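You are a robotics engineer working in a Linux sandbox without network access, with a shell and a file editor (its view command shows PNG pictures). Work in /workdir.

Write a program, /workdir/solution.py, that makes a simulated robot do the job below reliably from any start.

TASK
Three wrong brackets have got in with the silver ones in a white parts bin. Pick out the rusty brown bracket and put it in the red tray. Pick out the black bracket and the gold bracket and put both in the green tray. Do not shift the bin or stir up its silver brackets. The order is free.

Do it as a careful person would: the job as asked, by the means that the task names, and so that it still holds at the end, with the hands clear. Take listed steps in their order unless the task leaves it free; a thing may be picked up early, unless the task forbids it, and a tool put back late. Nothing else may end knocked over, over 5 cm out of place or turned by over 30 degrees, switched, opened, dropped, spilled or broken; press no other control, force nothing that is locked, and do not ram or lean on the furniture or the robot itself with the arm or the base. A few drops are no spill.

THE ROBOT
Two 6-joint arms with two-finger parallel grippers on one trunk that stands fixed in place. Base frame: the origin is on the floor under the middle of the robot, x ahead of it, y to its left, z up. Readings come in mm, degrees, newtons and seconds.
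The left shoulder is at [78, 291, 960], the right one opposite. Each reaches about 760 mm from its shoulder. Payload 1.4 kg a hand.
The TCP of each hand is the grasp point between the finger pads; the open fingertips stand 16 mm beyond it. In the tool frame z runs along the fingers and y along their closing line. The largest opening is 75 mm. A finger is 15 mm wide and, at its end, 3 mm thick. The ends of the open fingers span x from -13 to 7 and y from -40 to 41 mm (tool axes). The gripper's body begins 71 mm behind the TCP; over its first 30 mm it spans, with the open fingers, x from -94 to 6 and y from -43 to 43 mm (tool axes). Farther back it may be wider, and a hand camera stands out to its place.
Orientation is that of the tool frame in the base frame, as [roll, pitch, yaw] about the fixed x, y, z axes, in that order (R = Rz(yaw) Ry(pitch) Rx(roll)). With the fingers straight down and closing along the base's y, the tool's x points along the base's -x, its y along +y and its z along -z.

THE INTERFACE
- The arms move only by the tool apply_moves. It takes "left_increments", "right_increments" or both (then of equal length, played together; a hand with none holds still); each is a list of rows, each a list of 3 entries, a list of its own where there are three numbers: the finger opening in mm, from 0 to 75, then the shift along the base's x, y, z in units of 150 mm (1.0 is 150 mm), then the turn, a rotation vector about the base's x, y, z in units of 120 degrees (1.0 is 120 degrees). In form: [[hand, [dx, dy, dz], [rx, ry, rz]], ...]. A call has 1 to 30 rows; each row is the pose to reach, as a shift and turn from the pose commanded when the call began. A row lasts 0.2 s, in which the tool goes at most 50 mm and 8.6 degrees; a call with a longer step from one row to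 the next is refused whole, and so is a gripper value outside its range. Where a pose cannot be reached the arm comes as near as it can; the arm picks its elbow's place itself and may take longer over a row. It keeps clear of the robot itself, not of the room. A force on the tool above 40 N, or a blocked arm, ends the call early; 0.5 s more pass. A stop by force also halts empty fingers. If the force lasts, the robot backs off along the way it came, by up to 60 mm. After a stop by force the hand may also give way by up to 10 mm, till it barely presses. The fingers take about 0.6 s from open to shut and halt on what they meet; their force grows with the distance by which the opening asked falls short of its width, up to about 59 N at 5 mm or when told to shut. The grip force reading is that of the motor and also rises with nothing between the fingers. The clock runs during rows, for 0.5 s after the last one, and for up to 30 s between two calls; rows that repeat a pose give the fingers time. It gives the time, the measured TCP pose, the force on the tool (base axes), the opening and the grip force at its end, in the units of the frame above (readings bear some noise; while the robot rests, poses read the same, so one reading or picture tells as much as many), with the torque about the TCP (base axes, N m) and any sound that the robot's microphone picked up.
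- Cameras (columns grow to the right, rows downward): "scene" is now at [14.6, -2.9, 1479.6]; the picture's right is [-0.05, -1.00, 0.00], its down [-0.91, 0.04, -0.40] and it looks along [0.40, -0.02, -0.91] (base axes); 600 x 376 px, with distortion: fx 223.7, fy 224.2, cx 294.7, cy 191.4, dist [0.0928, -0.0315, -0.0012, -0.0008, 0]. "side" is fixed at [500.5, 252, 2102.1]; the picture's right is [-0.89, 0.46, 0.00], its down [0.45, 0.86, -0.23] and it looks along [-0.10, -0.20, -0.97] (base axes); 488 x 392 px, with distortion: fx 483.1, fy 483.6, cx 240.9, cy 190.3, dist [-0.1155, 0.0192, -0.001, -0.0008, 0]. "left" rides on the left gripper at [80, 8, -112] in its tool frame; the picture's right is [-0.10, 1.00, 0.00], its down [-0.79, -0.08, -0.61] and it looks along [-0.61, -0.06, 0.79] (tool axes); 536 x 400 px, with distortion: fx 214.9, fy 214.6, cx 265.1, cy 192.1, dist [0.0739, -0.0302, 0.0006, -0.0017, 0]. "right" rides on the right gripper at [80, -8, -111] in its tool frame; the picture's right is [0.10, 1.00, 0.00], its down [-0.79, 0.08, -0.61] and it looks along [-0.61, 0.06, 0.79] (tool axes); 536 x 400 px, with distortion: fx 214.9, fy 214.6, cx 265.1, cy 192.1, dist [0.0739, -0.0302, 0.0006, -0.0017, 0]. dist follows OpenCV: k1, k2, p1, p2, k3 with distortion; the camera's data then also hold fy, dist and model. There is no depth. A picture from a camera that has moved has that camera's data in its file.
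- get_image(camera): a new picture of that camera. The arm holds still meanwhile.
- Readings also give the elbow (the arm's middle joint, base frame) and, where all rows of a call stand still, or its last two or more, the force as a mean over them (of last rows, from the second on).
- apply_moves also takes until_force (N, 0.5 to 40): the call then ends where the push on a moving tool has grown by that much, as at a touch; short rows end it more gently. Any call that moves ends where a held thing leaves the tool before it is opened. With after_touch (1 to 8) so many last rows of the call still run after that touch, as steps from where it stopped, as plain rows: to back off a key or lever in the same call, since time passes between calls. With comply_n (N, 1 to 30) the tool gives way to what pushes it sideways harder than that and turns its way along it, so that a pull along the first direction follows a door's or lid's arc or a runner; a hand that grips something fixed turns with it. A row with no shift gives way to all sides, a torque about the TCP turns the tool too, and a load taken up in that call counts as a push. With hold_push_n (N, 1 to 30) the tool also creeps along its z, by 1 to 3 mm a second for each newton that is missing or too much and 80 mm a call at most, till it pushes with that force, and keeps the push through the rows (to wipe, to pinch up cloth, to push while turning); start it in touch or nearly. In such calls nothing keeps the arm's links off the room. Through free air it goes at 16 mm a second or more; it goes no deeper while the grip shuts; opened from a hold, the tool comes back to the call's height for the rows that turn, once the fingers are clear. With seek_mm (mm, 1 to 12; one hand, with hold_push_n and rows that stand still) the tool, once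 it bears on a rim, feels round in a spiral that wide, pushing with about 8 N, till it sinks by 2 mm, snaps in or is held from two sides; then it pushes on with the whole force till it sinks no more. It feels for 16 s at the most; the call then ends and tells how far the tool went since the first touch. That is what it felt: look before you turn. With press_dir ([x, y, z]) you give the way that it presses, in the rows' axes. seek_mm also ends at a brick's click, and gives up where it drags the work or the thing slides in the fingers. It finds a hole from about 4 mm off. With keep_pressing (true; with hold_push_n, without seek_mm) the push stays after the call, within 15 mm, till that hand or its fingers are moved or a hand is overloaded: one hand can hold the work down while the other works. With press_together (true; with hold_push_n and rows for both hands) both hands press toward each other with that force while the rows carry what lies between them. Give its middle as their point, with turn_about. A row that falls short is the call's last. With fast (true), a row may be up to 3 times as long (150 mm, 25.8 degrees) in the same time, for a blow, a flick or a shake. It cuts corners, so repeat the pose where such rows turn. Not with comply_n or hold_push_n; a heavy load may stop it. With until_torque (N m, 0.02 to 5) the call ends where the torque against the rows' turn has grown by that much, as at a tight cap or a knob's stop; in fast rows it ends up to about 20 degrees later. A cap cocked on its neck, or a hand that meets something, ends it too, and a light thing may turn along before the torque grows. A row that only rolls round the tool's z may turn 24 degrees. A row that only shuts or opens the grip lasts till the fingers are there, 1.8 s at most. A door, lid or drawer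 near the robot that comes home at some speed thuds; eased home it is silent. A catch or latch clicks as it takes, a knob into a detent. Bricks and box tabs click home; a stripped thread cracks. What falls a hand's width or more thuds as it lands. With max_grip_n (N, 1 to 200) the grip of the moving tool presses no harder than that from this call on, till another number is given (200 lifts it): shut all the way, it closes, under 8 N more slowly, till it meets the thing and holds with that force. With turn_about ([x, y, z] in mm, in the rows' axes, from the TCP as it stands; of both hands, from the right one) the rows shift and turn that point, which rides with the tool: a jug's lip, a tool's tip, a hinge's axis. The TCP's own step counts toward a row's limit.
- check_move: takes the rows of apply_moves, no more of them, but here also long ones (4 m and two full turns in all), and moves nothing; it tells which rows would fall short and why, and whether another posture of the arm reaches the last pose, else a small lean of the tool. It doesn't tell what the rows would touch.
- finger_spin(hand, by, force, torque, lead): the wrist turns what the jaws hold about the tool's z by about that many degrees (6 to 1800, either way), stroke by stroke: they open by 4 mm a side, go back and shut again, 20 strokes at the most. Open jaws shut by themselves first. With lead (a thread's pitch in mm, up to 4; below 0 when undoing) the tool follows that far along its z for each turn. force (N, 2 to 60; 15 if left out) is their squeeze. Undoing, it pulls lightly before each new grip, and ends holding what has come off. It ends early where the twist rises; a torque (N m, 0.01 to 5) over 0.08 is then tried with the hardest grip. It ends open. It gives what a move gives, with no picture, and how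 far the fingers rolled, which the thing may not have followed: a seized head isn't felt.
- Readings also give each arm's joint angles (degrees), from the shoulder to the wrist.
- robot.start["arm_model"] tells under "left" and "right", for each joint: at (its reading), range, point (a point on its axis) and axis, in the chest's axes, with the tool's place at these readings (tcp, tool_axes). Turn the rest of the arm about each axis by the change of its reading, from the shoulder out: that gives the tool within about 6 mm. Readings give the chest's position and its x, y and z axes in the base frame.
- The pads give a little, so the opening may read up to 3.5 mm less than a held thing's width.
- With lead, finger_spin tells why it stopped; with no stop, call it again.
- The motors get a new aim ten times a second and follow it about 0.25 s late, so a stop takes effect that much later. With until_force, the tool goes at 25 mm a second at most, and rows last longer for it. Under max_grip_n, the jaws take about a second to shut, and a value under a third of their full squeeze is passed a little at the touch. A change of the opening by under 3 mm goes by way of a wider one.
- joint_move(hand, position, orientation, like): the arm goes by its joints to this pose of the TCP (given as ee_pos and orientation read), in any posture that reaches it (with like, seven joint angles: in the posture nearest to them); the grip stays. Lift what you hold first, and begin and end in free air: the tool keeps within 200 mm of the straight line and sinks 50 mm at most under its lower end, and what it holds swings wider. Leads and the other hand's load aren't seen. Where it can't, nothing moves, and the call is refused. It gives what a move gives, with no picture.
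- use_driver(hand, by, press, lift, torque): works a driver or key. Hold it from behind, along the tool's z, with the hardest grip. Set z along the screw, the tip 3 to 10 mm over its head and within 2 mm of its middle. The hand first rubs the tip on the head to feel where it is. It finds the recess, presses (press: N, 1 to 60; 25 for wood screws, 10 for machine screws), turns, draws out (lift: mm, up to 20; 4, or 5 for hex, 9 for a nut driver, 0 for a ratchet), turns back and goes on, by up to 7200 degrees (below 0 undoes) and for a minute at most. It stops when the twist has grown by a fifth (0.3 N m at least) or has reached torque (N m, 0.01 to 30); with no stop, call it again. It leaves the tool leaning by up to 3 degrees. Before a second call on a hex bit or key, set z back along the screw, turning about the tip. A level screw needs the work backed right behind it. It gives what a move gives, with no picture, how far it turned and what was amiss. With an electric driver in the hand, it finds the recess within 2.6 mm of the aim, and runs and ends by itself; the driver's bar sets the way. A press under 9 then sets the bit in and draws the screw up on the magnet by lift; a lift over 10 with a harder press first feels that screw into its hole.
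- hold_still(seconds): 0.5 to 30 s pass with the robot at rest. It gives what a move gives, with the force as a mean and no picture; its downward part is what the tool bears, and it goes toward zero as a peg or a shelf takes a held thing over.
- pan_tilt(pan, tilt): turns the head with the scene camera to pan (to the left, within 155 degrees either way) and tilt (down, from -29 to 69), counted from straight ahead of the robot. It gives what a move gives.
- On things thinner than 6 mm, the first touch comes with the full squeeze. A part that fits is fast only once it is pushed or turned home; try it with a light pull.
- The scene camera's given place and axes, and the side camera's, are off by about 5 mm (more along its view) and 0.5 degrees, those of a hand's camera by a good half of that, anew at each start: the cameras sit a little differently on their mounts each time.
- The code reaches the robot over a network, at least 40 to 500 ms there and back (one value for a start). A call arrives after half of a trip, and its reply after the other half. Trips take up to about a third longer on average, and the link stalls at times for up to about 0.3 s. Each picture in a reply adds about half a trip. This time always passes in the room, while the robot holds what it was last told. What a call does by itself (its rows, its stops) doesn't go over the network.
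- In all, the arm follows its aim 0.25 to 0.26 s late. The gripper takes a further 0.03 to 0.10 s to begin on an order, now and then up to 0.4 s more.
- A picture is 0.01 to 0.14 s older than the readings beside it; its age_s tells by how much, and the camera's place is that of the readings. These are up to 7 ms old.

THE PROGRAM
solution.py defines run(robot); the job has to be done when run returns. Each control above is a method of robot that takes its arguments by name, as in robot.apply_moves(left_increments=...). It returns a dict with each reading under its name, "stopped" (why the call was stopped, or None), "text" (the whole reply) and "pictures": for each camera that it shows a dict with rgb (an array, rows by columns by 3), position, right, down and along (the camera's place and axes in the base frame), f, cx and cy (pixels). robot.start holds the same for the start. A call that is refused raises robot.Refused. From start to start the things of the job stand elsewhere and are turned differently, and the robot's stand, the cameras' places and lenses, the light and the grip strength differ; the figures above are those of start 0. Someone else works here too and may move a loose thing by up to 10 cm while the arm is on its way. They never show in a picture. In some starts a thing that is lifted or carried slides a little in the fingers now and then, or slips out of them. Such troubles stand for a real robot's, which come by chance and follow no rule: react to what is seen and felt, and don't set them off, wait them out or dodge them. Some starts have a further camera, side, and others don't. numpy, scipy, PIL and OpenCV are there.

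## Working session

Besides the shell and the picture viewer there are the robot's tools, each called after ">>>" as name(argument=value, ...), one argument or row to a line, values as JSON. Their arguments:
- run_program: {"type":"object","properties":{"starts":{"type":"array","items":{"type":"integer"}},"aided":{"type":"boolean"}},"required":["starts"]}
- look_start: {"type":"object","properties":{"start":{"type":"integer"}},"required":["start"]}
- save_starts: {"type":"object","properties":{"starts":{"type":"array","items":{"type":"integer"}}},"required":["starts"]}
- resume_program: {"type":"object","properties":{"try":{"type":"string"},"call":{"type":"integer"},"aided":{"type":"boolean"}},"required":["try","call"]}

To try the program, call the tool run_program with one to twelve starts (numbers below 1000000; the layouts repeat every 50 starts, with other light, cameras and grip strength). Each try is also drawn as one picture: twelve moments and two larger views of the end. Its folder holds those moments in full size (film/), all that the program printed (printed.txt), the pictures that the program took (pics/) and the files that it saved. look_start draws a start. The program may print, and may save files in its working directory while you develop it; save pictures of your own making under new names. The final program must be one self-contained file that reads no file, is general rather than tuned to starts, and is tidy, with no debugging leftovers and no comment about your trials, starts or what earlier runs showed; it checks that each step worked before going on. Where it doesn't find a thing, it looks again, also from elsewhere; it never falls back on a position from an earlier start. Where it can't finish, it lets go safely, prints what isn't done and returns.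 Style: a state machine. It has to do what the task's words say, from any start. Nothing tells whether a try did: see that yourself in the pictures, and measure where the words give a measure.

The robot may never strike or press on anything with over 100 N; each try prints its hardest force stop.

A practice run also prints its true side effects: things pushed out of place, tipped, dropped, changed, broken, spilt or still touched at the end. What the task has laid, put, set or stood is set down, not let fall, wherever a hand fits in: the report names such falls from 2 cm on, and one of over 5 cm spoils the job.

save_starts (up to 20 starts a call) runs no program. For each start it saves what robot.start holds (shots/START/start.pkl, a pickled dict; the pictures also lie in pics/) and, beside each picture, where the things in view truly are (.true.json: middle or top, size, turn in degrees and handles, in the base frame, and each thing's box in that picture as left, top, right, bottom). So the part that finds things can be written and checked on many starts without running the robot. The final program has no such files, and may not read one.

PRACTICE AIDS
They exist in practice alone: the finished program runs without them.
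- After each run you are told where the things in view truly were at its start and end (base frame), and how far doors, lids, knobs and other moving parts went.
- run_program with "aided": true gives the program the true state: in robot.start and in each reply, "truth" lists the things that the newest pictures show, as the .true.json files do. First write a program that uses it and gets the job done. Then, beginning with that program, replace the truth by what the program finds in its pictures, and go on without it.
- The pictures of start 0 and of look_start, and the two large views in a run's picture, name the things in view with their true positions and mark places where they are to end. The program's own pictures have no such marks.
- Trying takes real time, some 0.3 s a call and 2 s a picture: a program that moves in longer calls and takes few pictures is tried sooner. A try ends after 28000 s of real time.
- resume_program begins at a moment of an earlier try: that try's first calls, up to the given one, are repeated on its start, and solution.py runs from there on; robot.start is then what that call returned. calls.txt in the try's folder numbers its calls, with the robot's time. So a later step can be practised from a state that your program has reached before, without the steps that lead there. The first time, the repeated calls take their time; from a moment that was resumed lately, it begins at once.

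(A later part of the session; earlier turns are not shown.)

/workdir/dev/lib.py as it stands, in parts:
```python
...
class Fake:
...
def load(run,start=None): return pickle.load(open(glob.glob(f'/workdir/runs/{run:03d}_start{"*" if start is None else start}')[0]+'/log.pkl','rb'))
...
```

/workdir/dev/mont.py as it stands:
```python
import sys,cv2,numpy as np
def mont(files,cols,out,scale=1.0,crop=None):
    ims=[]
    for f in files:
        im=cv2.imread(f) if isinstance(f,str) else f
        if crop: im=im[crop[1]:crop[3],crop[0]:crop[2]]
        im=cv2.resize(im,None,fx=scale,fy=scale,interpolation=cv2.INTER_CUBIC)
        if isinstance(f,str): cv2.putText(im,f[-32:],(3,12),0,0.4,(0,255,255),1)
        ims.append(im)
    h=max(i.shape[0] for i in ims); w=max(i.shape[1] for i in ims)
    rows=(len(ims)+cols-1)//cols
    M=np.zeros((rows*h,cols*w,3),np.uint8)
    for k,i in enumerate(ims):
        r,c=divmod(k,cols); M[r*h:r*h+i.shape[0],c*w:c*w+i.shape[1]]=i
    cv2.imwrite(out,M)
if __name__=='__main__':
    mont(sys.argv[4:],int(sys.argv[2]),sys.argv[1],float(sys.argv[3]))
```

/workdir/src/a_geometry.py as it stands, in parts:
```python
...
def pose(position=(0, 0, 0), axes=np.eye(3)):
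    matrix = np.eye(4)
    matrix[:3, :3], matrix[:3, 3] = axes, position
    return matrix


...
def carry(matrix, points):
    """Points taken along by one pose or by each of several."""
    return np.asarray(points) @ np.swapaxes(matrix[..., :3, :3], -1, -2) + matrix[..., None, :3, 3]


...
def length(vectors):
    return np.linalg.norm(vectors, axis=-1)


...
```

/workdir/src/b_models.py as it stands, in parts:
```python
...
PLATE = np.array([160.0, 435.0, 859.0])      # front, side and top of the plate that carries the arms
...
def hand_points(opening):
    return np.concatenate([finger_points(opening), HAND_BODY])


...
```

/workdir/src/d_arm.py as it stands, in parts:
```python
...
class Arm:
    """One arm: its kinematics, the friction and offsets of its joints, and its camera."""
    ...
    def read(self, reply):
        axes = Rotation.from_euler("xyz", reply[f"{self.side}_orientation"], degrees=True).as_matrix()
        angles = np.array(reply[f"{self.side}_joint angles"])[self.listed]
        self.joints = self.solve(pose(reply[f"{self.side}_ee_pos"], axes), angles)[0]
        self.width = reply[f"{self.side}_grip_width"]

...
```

```bash
cd /workdir; cat view/t19.txt; cut -c1-260 runs/011_start28/trace.txt | sed -n 1,125p
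```

```text
bin rusty present 25 found 25 fill [0.44 0.53 0.72] absent 56 maxfill 0.0 err [-0.21 -0.32 -0.72] [0.61 0.19 0.96] [1.67 0.83 2.00] flips 0 lies [25]
bin black present 54 found 53 fill [0.25 0.42 0.58] absent 27 maxfill 0.14 err [-0.94 -0.17 -0.19] [1.99 0.31 2.21] [7.75 1.25 6.00] flips 2 lies [49  1  0  3]
bin gold present 80 found 80 fill [0.37 0.69 0.85] absent 1 maxfill -1 err [ 0.27 -0.19 -0.80] [1.65 0.42 2.69] [ 7.75  2.00 14.00] flips 5 lies [80]
tray rusty present 9 found 9 fill [0.54 0.58 0.74] absent 81 maxfill 0.0 err [-1.30 -0.09  0.00] [0.90 0.30 1.25] [2.74 0.60 2.00] flips 2 lies [9]
tray black present 37 found 28 fill [-1.00  0.08  0.40] absent 53 maxfill 0.1 err [-2.11 -0.24 -2.32] [2.55 0.53 3.85] [11.43  1.34 12.00] flips 11 lies [24  3  0  1]
tray gold present 8 found 8 fill [0.44 0.63 0.78] absent 82 maxfill 0.0 err [-0.74 -0.30 -1.50] [1.47 0.47 1.94] [4.06 1.10 5.00] flips 2 lies [8]
miss [(0, 115, 'black', 0.14), (0, 117, 'black', 0.08), (1, 76, 'black', 0.08), (2, 67, 'black', 0.15), (2, 90, 'black', -1.0), (2, 96, 'black', 0.12), (3, 111, 'black', 0.21), (8, 75, 'black', 0.0), (8, 77, 'black', 0.0), (15, 12, 'black', 0.25)]
false []
big [(0, 68, 'black', 0, [-0.6, -0.1, 170.0]), (0, 112, 'black', 3, [-1.0, 1.3, -10.0]), (0, 123, 'black', 0, [-1.0, -1.1, 168.0]), (0, 12, 'black', 0, [-3.2, -0.2, 2.0]), (1, 12, 'black', 3, [-7.8, 0.5, -174.0]), (1, 12, 'gold', 0, [-4.8, 1.2, 166.0]), (2, 12, 'black', 3, [-7.0, 1.2, 4.0]), (2, 12, 'gold', 0, [3.5, 0.5, 172.0]), (3, 108, 'black', 0, [-5.6, -0.5, 177.0]), (3, 12, 'black', 3, [-7.8, 0.5, 6.0]), (3, 12, 'gold', 0, [-4.8, 1.2, 168.0]), (5, 43, 'black', 0, [-4.0, 0.5, 0.0]), (5, 46, 'gold', 0, [3.5, -0.2, -2.0]), (5, 88, 'black', 0, [-4.2, 0.4, 4.0]), (5, 102, 'black', 0, [-4.2, 0.4, 0.0]),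 (12, 90, 'black', 0, [-3.5, -0.0, 0.0]), (12, 12, 'black', 1, [-4.0, 0.5, 6.0]), (12, 12, 'gold', 0, [3.5, 0.5, 172.0]), (15, 12, 'gold', 0, [-7.8, 2.0, -6.0]), (15, 81, 'black', 0, [-11.4, 0.3, -2.0]), (39, 12, 'gold', 0, [3.5, -1.1, -2.0]), (39, 38, 'black', 0, [5.0, -0.2, -176.0]), (39, 82, 'black', 0, [-5.0, -0.4, 178.0]), (39, 84, 'black', 0, [-5.3, 0.3, 178.0]), (39, 90, 'gold', 0, [-4.1, -1.1, 175.0])]
1.2681644171999211
[1 t=0.0] survey None None w=None
      1 move left to [ 187.2  479.5 1020.0] err [-0.9  0.3 -2.0  0.4  0.6 -0.3] trail [-0.48, 0.47, -0.6, 0.32, -0.3, 0.35]
      2 move right to [ 269.7 -233.4 1020.0] err [-1.7 -0.3 -0.0 -0.2 -0.5  0.1] trail [-0.08, -0.52, 0.34, 0.16, 0.1, 0.21]
      11 move left to [108.0 532.3 955.2] err [-0.9  1.4 -0.5  0.1  0.2  0.1] trail [-0.15, 0.49, -0.41, -0.23, -0.01, 0.34]
[13 t=16.3] choose None left w=74.9
[13 t=16.3] scout rusty left w=74.9
      14 move left to [304.3 331.7 984.0] err [-0.4  0.4 -0.6 -0.1  0.4 -0.1] trail [0.26, 0.26, -0.33, 0.09, 0.1, 0.48]
    15 bin q=0.87 moved [-5.6 -1.1 -6.3] offset [ 0.0 -0.3 -0.2  1.1 -0.8  0.0] tool [300.8 329.1 986.4]
      16 move left to [417.8  86.8 917.5] err [ 0.3 -1.0  0.9 -0.1 -0.3  0.1] trail [0.12, 0.68, -0.55, 0.5, 0.07, 0.19]
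    17 red q=0.98 moved [-2.6 -0.5 -3.2] offset [ 0.0  0.1 -0.1  0.8 -0.6  0.0] tool [418.6  86.1 915.0]
[18 t=27.1] locate rusty left w=22.5
      18 move left to [269.2 331.0 952.0] err [-1.6 -0.6  0.9 -0.2 -0.2 -0.2] trail [-0.03, -0.27, 0.34, 0.1, -0.02, 0.57]
    19 bin q=0.90 moved [-0.6 -3.3  0.3] offset [ 0.0 -0.1 -0.4  1.8 -1.6  0.5] tool [265.8 326.6 954.8]
      rusty in bin: [(841, 0.85, [-23.5, 26.8, -21.5], 0, 1.0), (728, 0.69, [-28.0, 26.8, -21.5], 0, 1.0), (403, 0.41, [-13.8, 26.0, -21.9], -4, 0.9)]
      gold in bin: [(772, 0.74, [-22.8, -27.2, -21.5], 0, 1.0), (807, 0.79, [-24.2, -27.2, -21.5], 0, 1.0)]
      black in bin: [(589, 0.57, [-22.0, -0.2, -21.5], 0, 1.0), (680, 0.67, [-24.2, -0.2, -21.5], 0, 1.0)]
[20 t=32.1] approach rusty left w=22.5
      20 move left to [261.4 329.5 873.2] err [-0.4 -0.4 -1.6 -0.0  0.2 -0.1] trail [0.08, 0.3, 0.24, -0.07, 0.08, 0.38]
    21 bin q=0.82 moved [ 2.6 -0.8  0.0] offset [ 0.0 -0.1 -0.4  1.2 -1.7  0.6] tool [263.6 328.9 872.1]
      rusty in bin: [(697, 0.63, [-24.2, 26.8, -21.5], 0, 1.0), (538, 0.66, [-14.5, 26.8, -21.9], 0, 0.9)]
      gold in bin: [(649, 0.57, [-22.0, -28.0, -21.5], 0, 1.0), (567, 0.49, [-19.0, -28.0, -21.5], 0, 1.0)]
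      black in bin: [(234, 0.3, [-34.0, 0.5, -21.5], 174, 1.0), (59, 0.11, [11.0, -11.5, -19.0], 166, 0.0)]
[22 t=38.4] grasp rusty left w=22.5
      22 move left to [264.0 328.7 850.3] err [-1.5 -0.6 -1.6 -0.1  0.4  0.2] trail [0.04, 0.13, 0.24, -0.3, 0.05, 0.09]
    23 bin q=0.83 moved [0.5 0.3 0.0] offset [ 0.0 -0.1 -0.4  1.1 -1.7  0.6] tool [262.8 328.3 848.9]
    steer bin 11.0 True [-1.8 -0.7 -1.5 -0.0  0.4  0.2]
      24 move left to [264.6 329.0 839.3] err [-0.3 -0.7 -0.0  0.0 -0.1  0.2] trail [-0.37, 0.46, 0.19, -0.27, -0.37, -0.13]
    25 bin q=0.81 moved [-0.0 -0.2  0.0] offset [ 0.0 -0.1 -0.4  1.2 -1.8  0.6] tool [264.0 328.1 839.2]
    steer bin 0 True [-0.5 -0.7 -0.2 -0.1 -0.0  0.1]
[27 t=47.4] deliver rusty left w=13.6
      27 move left to [263.1 329.5 889.3] err [ 0.5 -0.9  1.2 -0.0 -0.3 -0.4] trail [-0.12, -0.28, -0.42, 0.18, -0.1, 0.25]
      28 move left to [404.1  90.3 840.3] err [-0.1 -0.3  0.7 -0.2 -0.2 -0.3] trail [0.08, 0.64, 0.01, 0.01, -0.14, 0.41]
      29 move left to [404.1  90.3 840.3] err [ 0.2  0.8  0.1 -0.0  0.0  0.0] trail [-0.03, 0.51, -0.47, 0.18, 0.13, 0.36]
    30 red q=0.93 moved [ 1.7 -4.0  0.6] offset [ 0.0  0.3 -0.1  0.5 -1.4  0.5] tool [405.0  91.9 836.6]
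      31 move left to [405.8  86.3 840.3] err [ 1.1  0.5  0.4 -0.1 -0.1 -0.1] trail [0.24, 0.5, -0.38, 0.26, 0.16, 0.5]
    32 red q=0.92 moved [-0.1 -0.3 -0.3] offset [ 0.0  0.3 -0.1  0.5 -1.2  0.4] tool [407.3  87.3 840.8]
    steer red 34.0 True [ 1.6  1.3  0.5  0.1 -0.2  0.2]
[33 t=58.7] set_down rusty left w=13.5
      33 move left to [405.7  85.9 806.2] err [-0.1 -0.4  1.0 -0.1  0.0  0.0] trail [0.13, 0.61, 0.25, -0.34, -0.15, 0.31]
    34 red q=0.96 moved [-1.4  1.5  0.0] offset [ 0.0  0.4 -0.1  0.8 -1.0  0.4] tool [404.7  86.8 806.7]
[36 t=63.5] locate rusty left w=23.1
      36 move left to [404.9  86.7 887.5] err [ 0.3 -0.1 -1.2  0.2  0.2 -0.1] trail [0.14, -0.85, -0.11, -0.01, -0.11, 0.45]
      37 move left to [415.4  83.3 917.5] err [-0.5 -0.5  0.2  0.2 -0.2 -0.1] trail [-0.29, 0.66, -0.51, 0.26, -0.46, 0.27]
    38 red q=0.97 moved [-0.6  4.0  0.3] offset [ 0.0  0.2 -0.2  1.0 -0.7  0.4] tool [414.8  83.8 919.6]
      rusty in red: [(758, 0.81, [-1.8, -0.2, -19.5], -160, 1.0), (754, 0.8, [-1.8, -0.2, -19.5], -160, 1.0)]
[39 t=69.0] choose rusty left w=23.1
[39 t=69.0] scout gold left w=23.1
      39 move left to [133.0 573.1 914.1] err [-0.6  0.8 -0.5 -0.0  0.0  0.1] trail [-0.03, 0.38, -0.27, 0.22, 0.06, 0.35]
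    40 green q=0.97 moved [ 0.5 -8.3  0.5] offset [ 0.0  0.6  0.0  0.4 -0.9  0.3] tool [133.0 574.7 910.1]
[41 t=77.7] locate gold left w=23.1
      41 move left to [271.8 327.5 952.0] err [-0.1 -0.1  1.6  0.1 -0.5 -0.0] trail [0.19, -0.05, 0.1, -0.13, 0.14, 0.41]
    42 bin q=0.84 moved [-1.2 -0.1  0.0] offset [ 0.0  0.3 -0.5  1.5 -1.7  0.8] tool [270.2 324.4 957.1]
      gold in bin: [(776, 0.71, [-22.0, -27.2, -21.5], 0, 1.0), (836, 0.81, [-24.2, -27.2, -21.5], 0, 1.0)]
      black in bin: [(724, 0.72, [-24.2, -0.2, -21.5], 0, 1.0), (574, 0.61, [-19.8, -0.2, -21.5], 170, 1.0)]
[43 t=82.3] approach gold left w=23.1
      43 move left to [299.0 288.1 873.2] err [-0.3 -0.2  0.2 -0.2  0.0 -0.0] trail [0.27, 0.6, 0.11, -0.19, 0.33, 0.45]
    44 bin q=0.77 moved [ 3.1  1.0 -0.0] offset [ 0.0  0.2 -0.6  1.1 -1.5  0.8] tool [300.9 288.3 874.0]
      gold in bin: [(724, 0.65, [-25.0, -27.2, -21.5], 2, 1.0), (507, 0.61, [-13.0, -27.2, -21.9], -2, 0.9)]
      black in bin: [(566, 0.5, [-25.0, -0.2, -21.5], -2, 1.0), (512, 0.67, [-18.2, -0.2, -21.5], -176, 1.0)]
[45 t=88.2] grasp gold left w=23.1
      45 move left to [302.1 289.1 850.3] err [ 0.2 -0.5 -0.0 -0.2  0.1  0.1] trail [-0.11, 0.4, 0.27, -0.3, -0.16, 0.22]
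    46 bin q=0.87 moved [0.2 1.4 0.4] offset [ 0.0  0.2 -0.6  1.1 -1.4  0.8] tool [302.4 288.8 850.4]
    steer bin 11.0 True [-0.1 -1.7  0.1 -0.1  0.1 -0.2]
      47 move left to [302.5 290.5 839.3] err [ 0.3 -0.2  0.4  0.1  0.1  0.1] trail [-0.23, 0.34, 0.44, -0.53, 0.04, 0.11]
    48 bin q=0.85 moved [ 0.2 -0.1  0.1] offset [ 0.0  0.2 -0.6  1.1 -1.5  0.8] tool [303.0 290.0 839.7]
    steer bin 0 True [ 0.2 -0.4  0.4  0.0  0.1  0.1]
[50 t=96.7] deliver gold left w=13.4
      50 move left to [303.2 290.1 889.3] err [-0.0  0.7 -0.3  0.1  0.1  0.0] trail [-0.08, -0.45, -0.36, 0.24, -0.02, 0.35]
      51 move left to [138.0 554.1 840.3] err [-0.4  1.2 -0.2  0.2 -0.1  0.1] trail [0.0, 0.39, 0.26, -0.02, 0.1, 0.35]
      52 move left to [138.0 554.1 840.3] err [ 0.8  0.9  1.0  0.1 -0.1 -0.1] trail [0.14, -0.41, -0.08, 0.05, -0.2, 0.29]
    53 green q=0.91 moved [ 5.0 -0.2  0.5] offset [ 0.0  0.8 -0.0  0.3 -1.8  1.2] tool [139.3 553.4 836.7]
    steer green 34.0 True [-3.5 -0.5 -3.7 -0.2 -0.3 -0.2]
[54 t=113.4] set_down gold left w=13.4
      54 move left to [142.8 554.0 806.4] err [-0.3 -0.4 -0.6 -0.2  0.2 -0.2] trail [0.14, 0.23, 0.33, -0.28, 0.03, 0.44]
    55 green q=0.89 moved [ 0.7 -0.3 -0.0] offset [ 0.0  0.8 -0.0  0.2 -2.1  1.2] tool [143.6 553.5 805.6]
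[57 t=118.0] locate gold left w=23.4
      57 move left to [143.6 553.9 887.5] err [ 0.4 -0.4 -1.5 -0.1  0.0 -0.3] trail [0.08, -0.55, -0.46, 0.47, 0.06, 0.46]
      58 move left to [140.0 564.1 914.1] err [ 0.5  0.2  0.1 -0.1 -0.1 -0.1] trail [0.14, 0.28, -0.14, 0.15, -0.16, 0.44]
    59 green q=0.96 moved [ 2.5 -1.1  0.2] offset [ 0.0  0.7 -0.1  0.4 -2.0  1.2] tool [140.2 564.2 915.2]
      gold in green: [(514, 0.57, [20.0, 2.0, -19.5], 90, 1.0), (504, 0.57, [20.0, 1.2, -19.5], 90, 1.0)]
[60 t=126.9] choose gold left w=23.4
[60 t=126.9] scout black left w=23.4
[60 t=126.9] locate black left w=23.4
      60 move left to [274.0 329.5 952.0] err [-0.2 -0.6  1.0  0.1 -0.3  0.1] trail [-0.05, -0.06, 0.22, -0.24, -0.05, 0.12]
    61 bin q=0.89 moved [-1.8 -2.9  0.0] offset [ 0.0  0.5 -0.6  1.2 -1.8  1.2] tool [272.3 329.2 955.5]
      black in bin: [(612, 0.58, [-21.2, -0.2, -21.5], 0, 1.0), (709, 0.7, [-23.5, -0.2, -21.5], 0, 1.0)]
[62 t=132.2] approach black left w=23.4
      62 move left to [283.3 307.9 873.2] err [-0.2  0.4 -0.1  0.0  0.1  0.1] trail [0.14, 0.28, 0.31, -0.32, 0.01, 0.27]
    63 bin q=0.86 moved [1.5 2.1 0.1] offset [ 0.0  0.3 -0.7  1.1 -1.4  1.1] tool [284.7 309.4 874.5]
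      black in bin: [(618, 0.57, [-25.0, -0.2, -21.5], 0, 1.0), (540, 0.75, [-16.8, -0.2, -21.9], 0, 0.9)]
[64 t=136.8] grasp black left w=23.4
      64 move left to [284.8 310.0 850.3] err [-0.3 -0.6 -0.5 -0.1  0.0  0.1] trail [-0.15, 0.31, 0.16, -0.17, -0.1, 0.13]
    65 bin q=0.83 moved [0.2 0.6 0.1] offset [ 0.0  0.4 -0.7  1.0 -1.5  1.1] tool [284.5 309.1 849.5]
    steer bin 11.0 True [-0.5 -1.4 -0.8 -0.2 -0.0 -0.0]
      66 move left to [285.0 310.5 839.3] err [ 0.1  0.3  0.6 -0.1 -0.2 -0.1] trail [0.06, 0.57, 0.16, -0.19, 0.2, 0.42]
    67 bin q=0.84 moved [-0.2  0.4 -0.0] offset [ 0.0  0.4 -0.7  1.1 -1.5  1.1] tool [284.9 310.8 840.1]
    steer bin 0 True [ 0.1 -0.0  0.8 -0.1 -0.1 -0.0]
[69 t=144.0] deliver black left w=13.7
      69 move left to [285.0 310.5 889.3] err [-0.5  0.4 -0.3  0.3 -0.0 -0.0] trail [-0.09, -0.19, -0.43, 0.32, -0.1, 0.29]
  !! 70 apply_moves None [('left hand out of reach, approached as far as the arm can', "row 6 (row 6: the arm would meet the robot's body; short by 4.0 mm and 0.0 degrees)")] clock: 151.7
left_ee_pos: [215.3, 403.6, 887.4]
left_orientation: [179.3, 17.3, -125.0]
left_contact_force: [1.4, -1.2, -0.9]
left_torque: [0.04, -0.08, 0.1]
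left_grip_width: 13.7
left_grip_force: 59.0
left_joint angles: [-32.2, -22.4, 0.0, 143.2, 43.5, 97.3, 21.9]
left_elbow: [-6.5, 259.1, 1205.3]
left hand out of reach, approached as far as the arm can: row 6 (row 6: the arm would meet the robot's body; short by 4.0 mm and 0.0 degrees)
right_ee_pos: [266.8, -234.1, 1020.0]
right_orientation: [-179.7, 0.3, -162.4]
right_contact_force: [0.8, 0.7, 0.6]
right_torque: [0.01, 0.0, 0.02]
right_grip_width: 75.0
right_grip_force: 0.1
right_joint angles: [17.9, -2.2, 0.0, 97.5, 84.3, 90.3, 0.3]
right_elbow: [71.4, -298.0, 1222.2]
left joints allow a turn about the tool's z of: [0.0, -100.0]
chest position: [0.1, -0.1, 960.0]
chest axes: [[1.0, 0.0, 0.0], [0.0, 1.0, 0.0], [0.0, 0.0, 1.0]]
head pan, tilt: [2.5, 57.0]
[71 t=151.7] back_off black left w=13.7
[71 t=151.7] deliver black left w=13.7
  !! 71 apply_moves None [('left hand out of reach, approached as far as the arm can', "row 1 (row 1: the arm would meet the robot's body; short by 4.0 mm and 1.0 degrees)")] clock: 156.1
left_ee_pos: [213.8, 405.2, 887.3]
```

View /workdir/runs/011_start28/film.png

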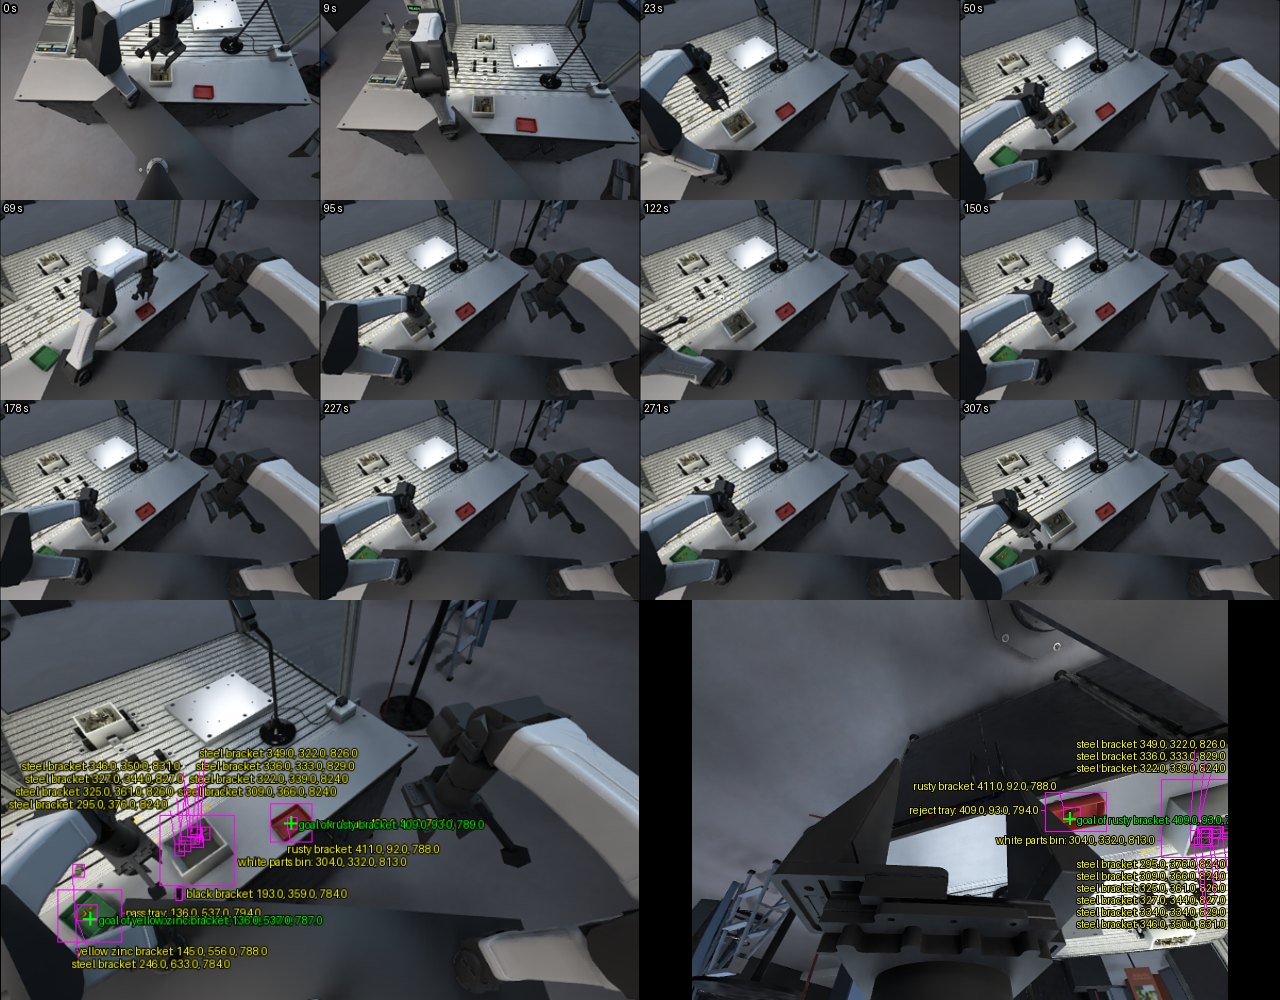

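```bash
cd /workdir; export OMP_NUM_THREADS=1 OPENBLAS_NUM_THREADS=1; cat > dev/t21.py <<'E'
from lib import *
L=load(11,28); a=Arm(Fake(L[0]['r']),'left')
for i,e in enumerate(L[:110]):
    if 'left_ee_pos' in e['r'] and e['call']=='apply_moves':
        a.read(e['r']); P=carry(a.pose,hand_points(a.width)); d=length(P[:,:2]-a.points[0,:2]); k=d.argmin()
        pl=(np.abs(P)-PLATE).max(-1)
        if d[k]<125 or pl.min()<25: print(i,[k for k in e['r'] if 'reach' in k][:1],a.pose[:3,3],'col',d[k].round(),P[k],'plate',pl.min().round(),a.joints)
E
python dev/t21.py
```

```text
1 [] [ 186.30  479.80 1018.00] col 112.0 [ 124.82  390.99 1157.99] plate 143.0 [-54.43  -1.32  97.26  84.06  90.70  -0.02]
2 [] [ 186.30  479.90 1018.10] col 112.0 [ 124.98  390.98 1158.09] plate 143.0 [-54.46  -1.30  97.22  84.09  90.70   0.05]
18 [] [270.10 332.90 953.20] col 65.0 [ 123.62  285.41 1045.13] plate 94.0 [-15.39 -24.02 129.97  53.32  87.51  22.20]
20 [] [265.20 334.60 871.00] col 86.0 [132.74 254.14 961.26] plate 52.0 [ -5.72 -18.20 144.95  35.78 103.27  34.09]
22 [] [263.90 333.80 847.70] col 87.0 [133.19 252.95 940.12] plate 35.0 [ -5.40 -14.47 148.21  29.83 103.52  34.52]
24 [] [265.30 333.80 838.20] col 87.0 [133.80 252.88 929.43] plate 25.0 [ -5.36 -13.06 149.82  26.33 103.54  34.56]
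26 [] [264.30 335.20 838.10] col 86.0 [133.05 254.53 929.91] plate 26.0 [ -5.84 -13.09 149.85  26.44 103.34  34.03]
27 [] [265.30 334.30 889.40] col 86.0 [133.09 254.50 980.59] plate 69.0 [ -5.60 -19.59 141.32  41.17 103.27  33.91]
41 [] [272.90 330.60 955.70] col 66.0 [ 124.80  284.81 1045.89] plate 96.0 [-14.12 -24.04 129.48  53.21  88.10  22.15]
60 [] [273.30 335.60 954.40] col 67.0 [ 126.21  287.16 1044.86] plate 97.0 [-14.23 -23.47 129.29  53.03  89.50  21.70]
62 [] [284.80 314.10 873.30] col 114.0 [152.53 233.19 963.42] plate 59.0 [  0.60 -13.13 140.73  36.55 105.35  40.27]
64 [] [284.40 314.10 848.70] col 114.0 [152.83 233.75 940.33] plate 36.0 [  0.17  -9.79 144.39  29.83 104.75  40.12]
66 [] [284.90 315.80 839.20] col 113.0 [153.09 235.23 930.30] plate 26.0 [ -0.18  -8.36 145.84  26.71 104.79  39.73]
68 [] [285.00 315.50 839.00] col 114.0 [153.46 234.44 930.05] plate 26.0 [ -0.14  -8.33 145.86  26.68 104.80  40.05]
69 [] [284.90 315.90 887.80] col 114.0 [153.29 234.47 978.41] plate 71.0 [ -0.03 -14.46 138.13  40.51 105.09  40.06]
70 ['left hand out of reach, approached as far as the arm can'] [215.30 403.60 887.40] col 49.0 [109.04 301.17 989.29] plate 38.0 [-32.31 -22.46 143.18  43.52  97.24  21.80]
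71 ['left hand out of reach, approached as far as the arm can'] [213.80 405.20 887.30] col 48.0 [108.02 302.58 989.49] plate 38.0 [-32.95 -22.44 143.18  43.56  97.15  21.29]
72 [] [283.40 314.40 871.70] col 113.0 [152.31 234.88 964.74] plate 60.0 [ -0.08 -12.56 140.56  36.83 104.44  39.69]
73 [] [283.40 315.10 871.40] col 113.0 [152.36 234.54 963.60] plate 59.0 [ -0.15 -12.76 140.83  36.54 104.64  39.96]
75 [] [284.00 313.90 840.20] col 113.0 [152.29 233.78 931.83] plate 28.0 [  0.22  -8.59 145.71  27.30 104.74  40.06]
76 [] [284.00 314.10 839.80] col 114.0 [152.43 233.75 931.43] plate 27.0 [  0.17  -8.52 145.76  27.20 104.75  40.12]
77 [] [280.90 314.60 885.10] col 111.0 [150.03 234.31 977.79] plate 68.0 [  0.20 -14.42 138.64  40.75 104.92  39.91]
78 [] [272.40 332.60 949.40] col 67.0 [ 125.69  287.47 1042.14] plate 94.0 [-14.33 -22.96 130.05  52.56  88.36  21.38]
80 [] [284.10 313.80 873.40] col 113.0 [151.60 233.61 963.83] plate 60.0 [  0.29 -13.50 140.98  36.47 104.81  40.11]
82 [] [284.00 314.00 848.50] col 114.0 [152.60 233.12 939.91] plate 36.0 [  0.31  -9.84 144.49  29.84 104.96  40.36]
84 [] [284.50 314.30 838.30] col 114.0 [152.84 233.54 929.44] plate 26.0 [  0.28  -8.22 145.95  26.64 104.99  40.21]
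86 [] [284.40 314.30 838.00] col 114.0 [152.87 233.68 929.45] plate 25.0 [  0.28  -8.08 145.89  26.67 104.97  40.14]
87 [] [283.40 313.90 887.50] col 114.0 [152.41 233.11 979.57] plate 70.0 [  0.40 -14.24 137.96  41.10 105.03  40.33]
88 ['left hand out of reach, approached as far as the arm can'] [214.20 401.80 888.80] col 47.0 [107.41 301.25 992.00] plate 38.0 [-32.13 -22.57 142.85  44.39  97.01  21.35]
89 ['left hand out of reach, approached as far as the arm can'] [208.30 407.80 888.60] col 44.0 [103.52 306.18 992.80] plate 33.0 [-34.88 -22.62 142.91  44.55  96.38  19.59]
90 [] [289.00 315.30 874.60] col 116.0 [156.33 234.74 964.46] plate 60.0 [  0.31 -12.36 139.86  36.44 105.28  39.76]
91 [] [287.20 314.60 872.90] col 115.0 [155.00 234.43 963.78] plate 59.0 [  0.23 -12.38 140.24  36.34 104.96  39.84]
93 [] [285.20 314.10 840.80] col 115.0 [153.94 233.39 932.56] plate 28.0 [  0.34  -8.20 145.21  27.64 105.00  40.23]
94 [] [285.30 314.30 840.50] col 115.0 [154.03 233.56 932.22] plate 28.0 [  0.23  -8.18 145.28  27.49 104.92  40.21]
95 [] [288.50 314.50 888.30] col 118.0 [157.22 233.72 979.97] plate 75.0 [  0.12 -13.33 137.13  40.72 104.84  40.19]
96 [] [275.40 333.00 950.80] col 69.0 [ 128.11  286.83 1042.11] plate 97.0 [-13.94 -22.78 129.70  52.21  88.85  21.76]
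98 [] [287.40 315.60 874.10] col 115.0 [154.75 234.67 963.65] plate 59.0 [  0.24 -12.81 140.35  36.30 105.31  39.85]
100 [] [285.90 313.50 849.00] col 115.0 [154.35 233.62 941.07] plate 37.0 [  0.48  -9.18 143.79  30.12 104.94  40.01]
102 [] [285.20 314.80 838.00] col 114.0 [153.16 234.46 928.97] plate 25.0 [  0.29  -7.99 145.86  26.46 105.10  39.83]
104 [] [285.50 315.10 838.00] col 114.0 [153.60 234.53 928.97] plate 25.0 [  0.21  -7.91 145.79  26.45 105.11  39.86]
105 [] [286.80 315.50 889.30] col 116.0 [155.34 234.31 980.35] plate 73.0 [  0.23 -13.82 137.28  41.04 105.29  40.01]
106 ['left hand out of reach, approached as far as the arm can'] [210.60 409.90 889.60] col 47.0 [106.54 306.71 992.98] plate 36.0 [-34.53 -22.11 142.40  44.37  97.04  20.10]
107 ['left hand out of reach, approached as far as the arm can'] [210.40 410.00 889.50] col 47.0 [106.34 306.81 992.88] plate 35.0 [-34.59 -22.13 142.44  44.35  97.03  20.04]
108 [] [284.10 313.90 870.40] col 114.0 [152.97 232.93 962.12] plate 57.0 [  0.35 -12.52 140.91  36.25 104.98  40.43]
109 [] [283.80 314.80 870.40] col 114.0 [152.97 233.44 962.21] plate 57.0 [  0.22 -12.47 140.87  36.35 105.10  40.33]
```

```bash
cd /workdir; grep -E "move|steer|^\[" runs/011_start28/trace.txt | cut -c1-200 | sed -n 68,110p
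```

```text
    59 green q=0.96 moved [ 2.5 -1.1  0.2] offset [ 0.0  0.7 -0.1  0.4 -2.0  1.2] tool [140.2 564.2 915.2]
[60 t=126.9] choose gold left w=23.4
[60 t=126.9] scout black left w=23.4
[60 t=126.9] locate black left w=23.4
      60 move left to [274.0 329.5 952.0] err [-0.2 -0.6  1.0  0.1 -0.3  0.1] trail [-0.05, -0.06, 0.22, -0.24, -0.05, 0.12]
    61 bin q=0.89 moved [-1.8 -2.9  0.0] offset [ 0.0  0.5 -0.6  1.2 -1.8  1.2] tool [272.3 329.2 955.5]
[62 t=132.2] approach black left w=23.4
      62 move left to [283.3 307.9 873.2] err [-0.2  0.4 -0.1  0.0  0.1  0.1] trail [0.14, 0.28, 0.31, -0.32, 0.01, 0.27]
    63 bin q=0.86 moved [1.5 2.1 0.1] offset [ 0.0  0.3 -0.7  1.1 -1.4  1.1] tool [284.7 309.4 874.5]
[64 t=136.8] grasp black left w=23.4
      64 move left to [284.8 310.0 850.3] err [-0.3 -0.6 -0.5 -0.1  0.0  0.1] trail [-0.15, 0.31, 0.16, -0.17, -0.1, 0.13]
    65 bin q=0.83 moved [0.2 0.6 0.1] offset [ 0.0  0.4 -0.7  1.0 -1.5  1.1] tool [284.5 309.1 849.5]
    steer bin 11.0 True [-0.5 -1.4 -0.8 -0.2 -0.0 -0.0]
      66 move left to [285.0 310.5 839.3] err [ 0.1  0.3  0.6 -0.1 -0.2 -0.1] trail [0.06, 0.57, 0.16, -0.19, 0.2, 0.42]
    67 bin q=0.84 moved [-0.2  0.4 -0.0] offset [ 0.0  0.4 -0.7  1.1 -1.5  1.1] tool [284.9 310.8 840.1]
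    steer bin 0 True [ 0.1 -0.0  0.8 -0.1 -0.1 -0.0]
[69 t=144.0] deliver black left w=13.7
      69 move left to [285.0 310.5 889.3] err [-0.5  0.4 -0.3  0.3 -0.0 -0.0] trail [-0.09, -0.19, -0.43, 0.32, -0.1, 0.29]
  !! 70 apply_moves None [('left hand out of reach, approached as far as the arm can', "row 6 (row 6: the arm would meet the robot's body; short by 4.0 mm and 0.0 degrees)")] clock: 151.7
[71 t=151.7] back_off black left w=13.7
[71 t=151.7] deliver black left w=13.7
  !! 71 apply_moves None [('left hand out of reach, approached as far as the arm can', "row 1 (row 1: the arm would meet the robot's body; short by 4.0 mm and 1.0 degrees)")] clock: 156.1
[72 t=156.1] back_off black left w=13.7
[72 t=156.1] put_back black left w=13.7
      72 move left to [284.9 310.8 873.3] err [-1.7 -1.4 -0.4 -0.4  0.5 -0.3] trail [0.07, 0.3, 0.27, -0.67, 0.49, 0.41]
      73 move left to [284.9 310.8 873.3] err [-1.7 -0.7 -0.7 -0.3  0.3  0.1] trail [-0.02, -0.17, 0.03, -0.56, 0.47, 0.19]
    74 bin q=0.86 moved [-0.6 -1.0 -0.1] offset [ 0.0  0.4 -0.7  1.2 -1.5  1.1] tool [282.8 310.1 872.4]
    steer bin 34.0 True [-1.4  0.2 -0.9 -0.3  0.3  0.2]
      75 move left to [284.3 309.9 841.3] err [-0.6 -1.0 -0.4 -0.2  0.1 -0.0] trail [0.0, 0.36, 0.09, -0.53, 0.52, 0.18]
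[77 t=164.1] choose black left w=23.7
      77 move left to [283.6 309.1 887.5] err [-3.4  0.5 -1.4  0.2  0.6 -0.2] trail [0.02, -0.07, -0.71, -0.05, 0.34, 0.49]
[78 t=166.1] scout black left w=23.7
[78 t=166.1] locate black left w=23.7
      78 move left to [273.2 328.7 952.0] err [-1.2 -1.5 -0.4 -0.4  0.2 -0.3] trail [-0.03, -0.12, -0.58, -0.11, 0.28, 0.5]
    79 bin q=0.90 moved [-1.7  0.1  0.1] offset [ 0.0  0.4 -0.7  1.5 -1.5  1.1] tool [270.6 326.7 951.1]
[80 t=168.7] approach black left w=23.7
      80 move left to [282.4 309.9 873.3] err [-0.6 -1.2  0.5 -0.2  0.1 -0.1] trail [-0.07, 0.5, 0.2, -0.74, 0.52, 0.34]
    81 bin q=0.85 moved [ 2.4 -0.6 -0.1] offset [ 0.0  0.4 -0.7  1.0 -1.4  1.2] tool [284.0 309.0 874.3]
[82 t=172.7] grasp black left w=23.7
      82 move left to [284.8 309.3 850.3] err [-0.7 -0.1 -1.1 -0.0  0.0  0.3] trail [-0.1, 0.38, -0.08, -0.38, 0.32, 0.05]
    83 bin q=0.85 moved [ 0.2 -0.1  0.1] offset [ 0.0  0.3 -0.8  1.1 -1.5  1.2] tool [284.1 309.0 849.7]
    steer bin 11.0 True [-0.9 -0.2 -0.6 -0.1  0.0  0.2]
      84 move left to [285.0 309.2 839.3] err [-0.3  0.1  0.1 -0.0 -0.0  0.1] trail [-0.06, 0.53, -0.01, -0.5, 0.32, 0.2]
```

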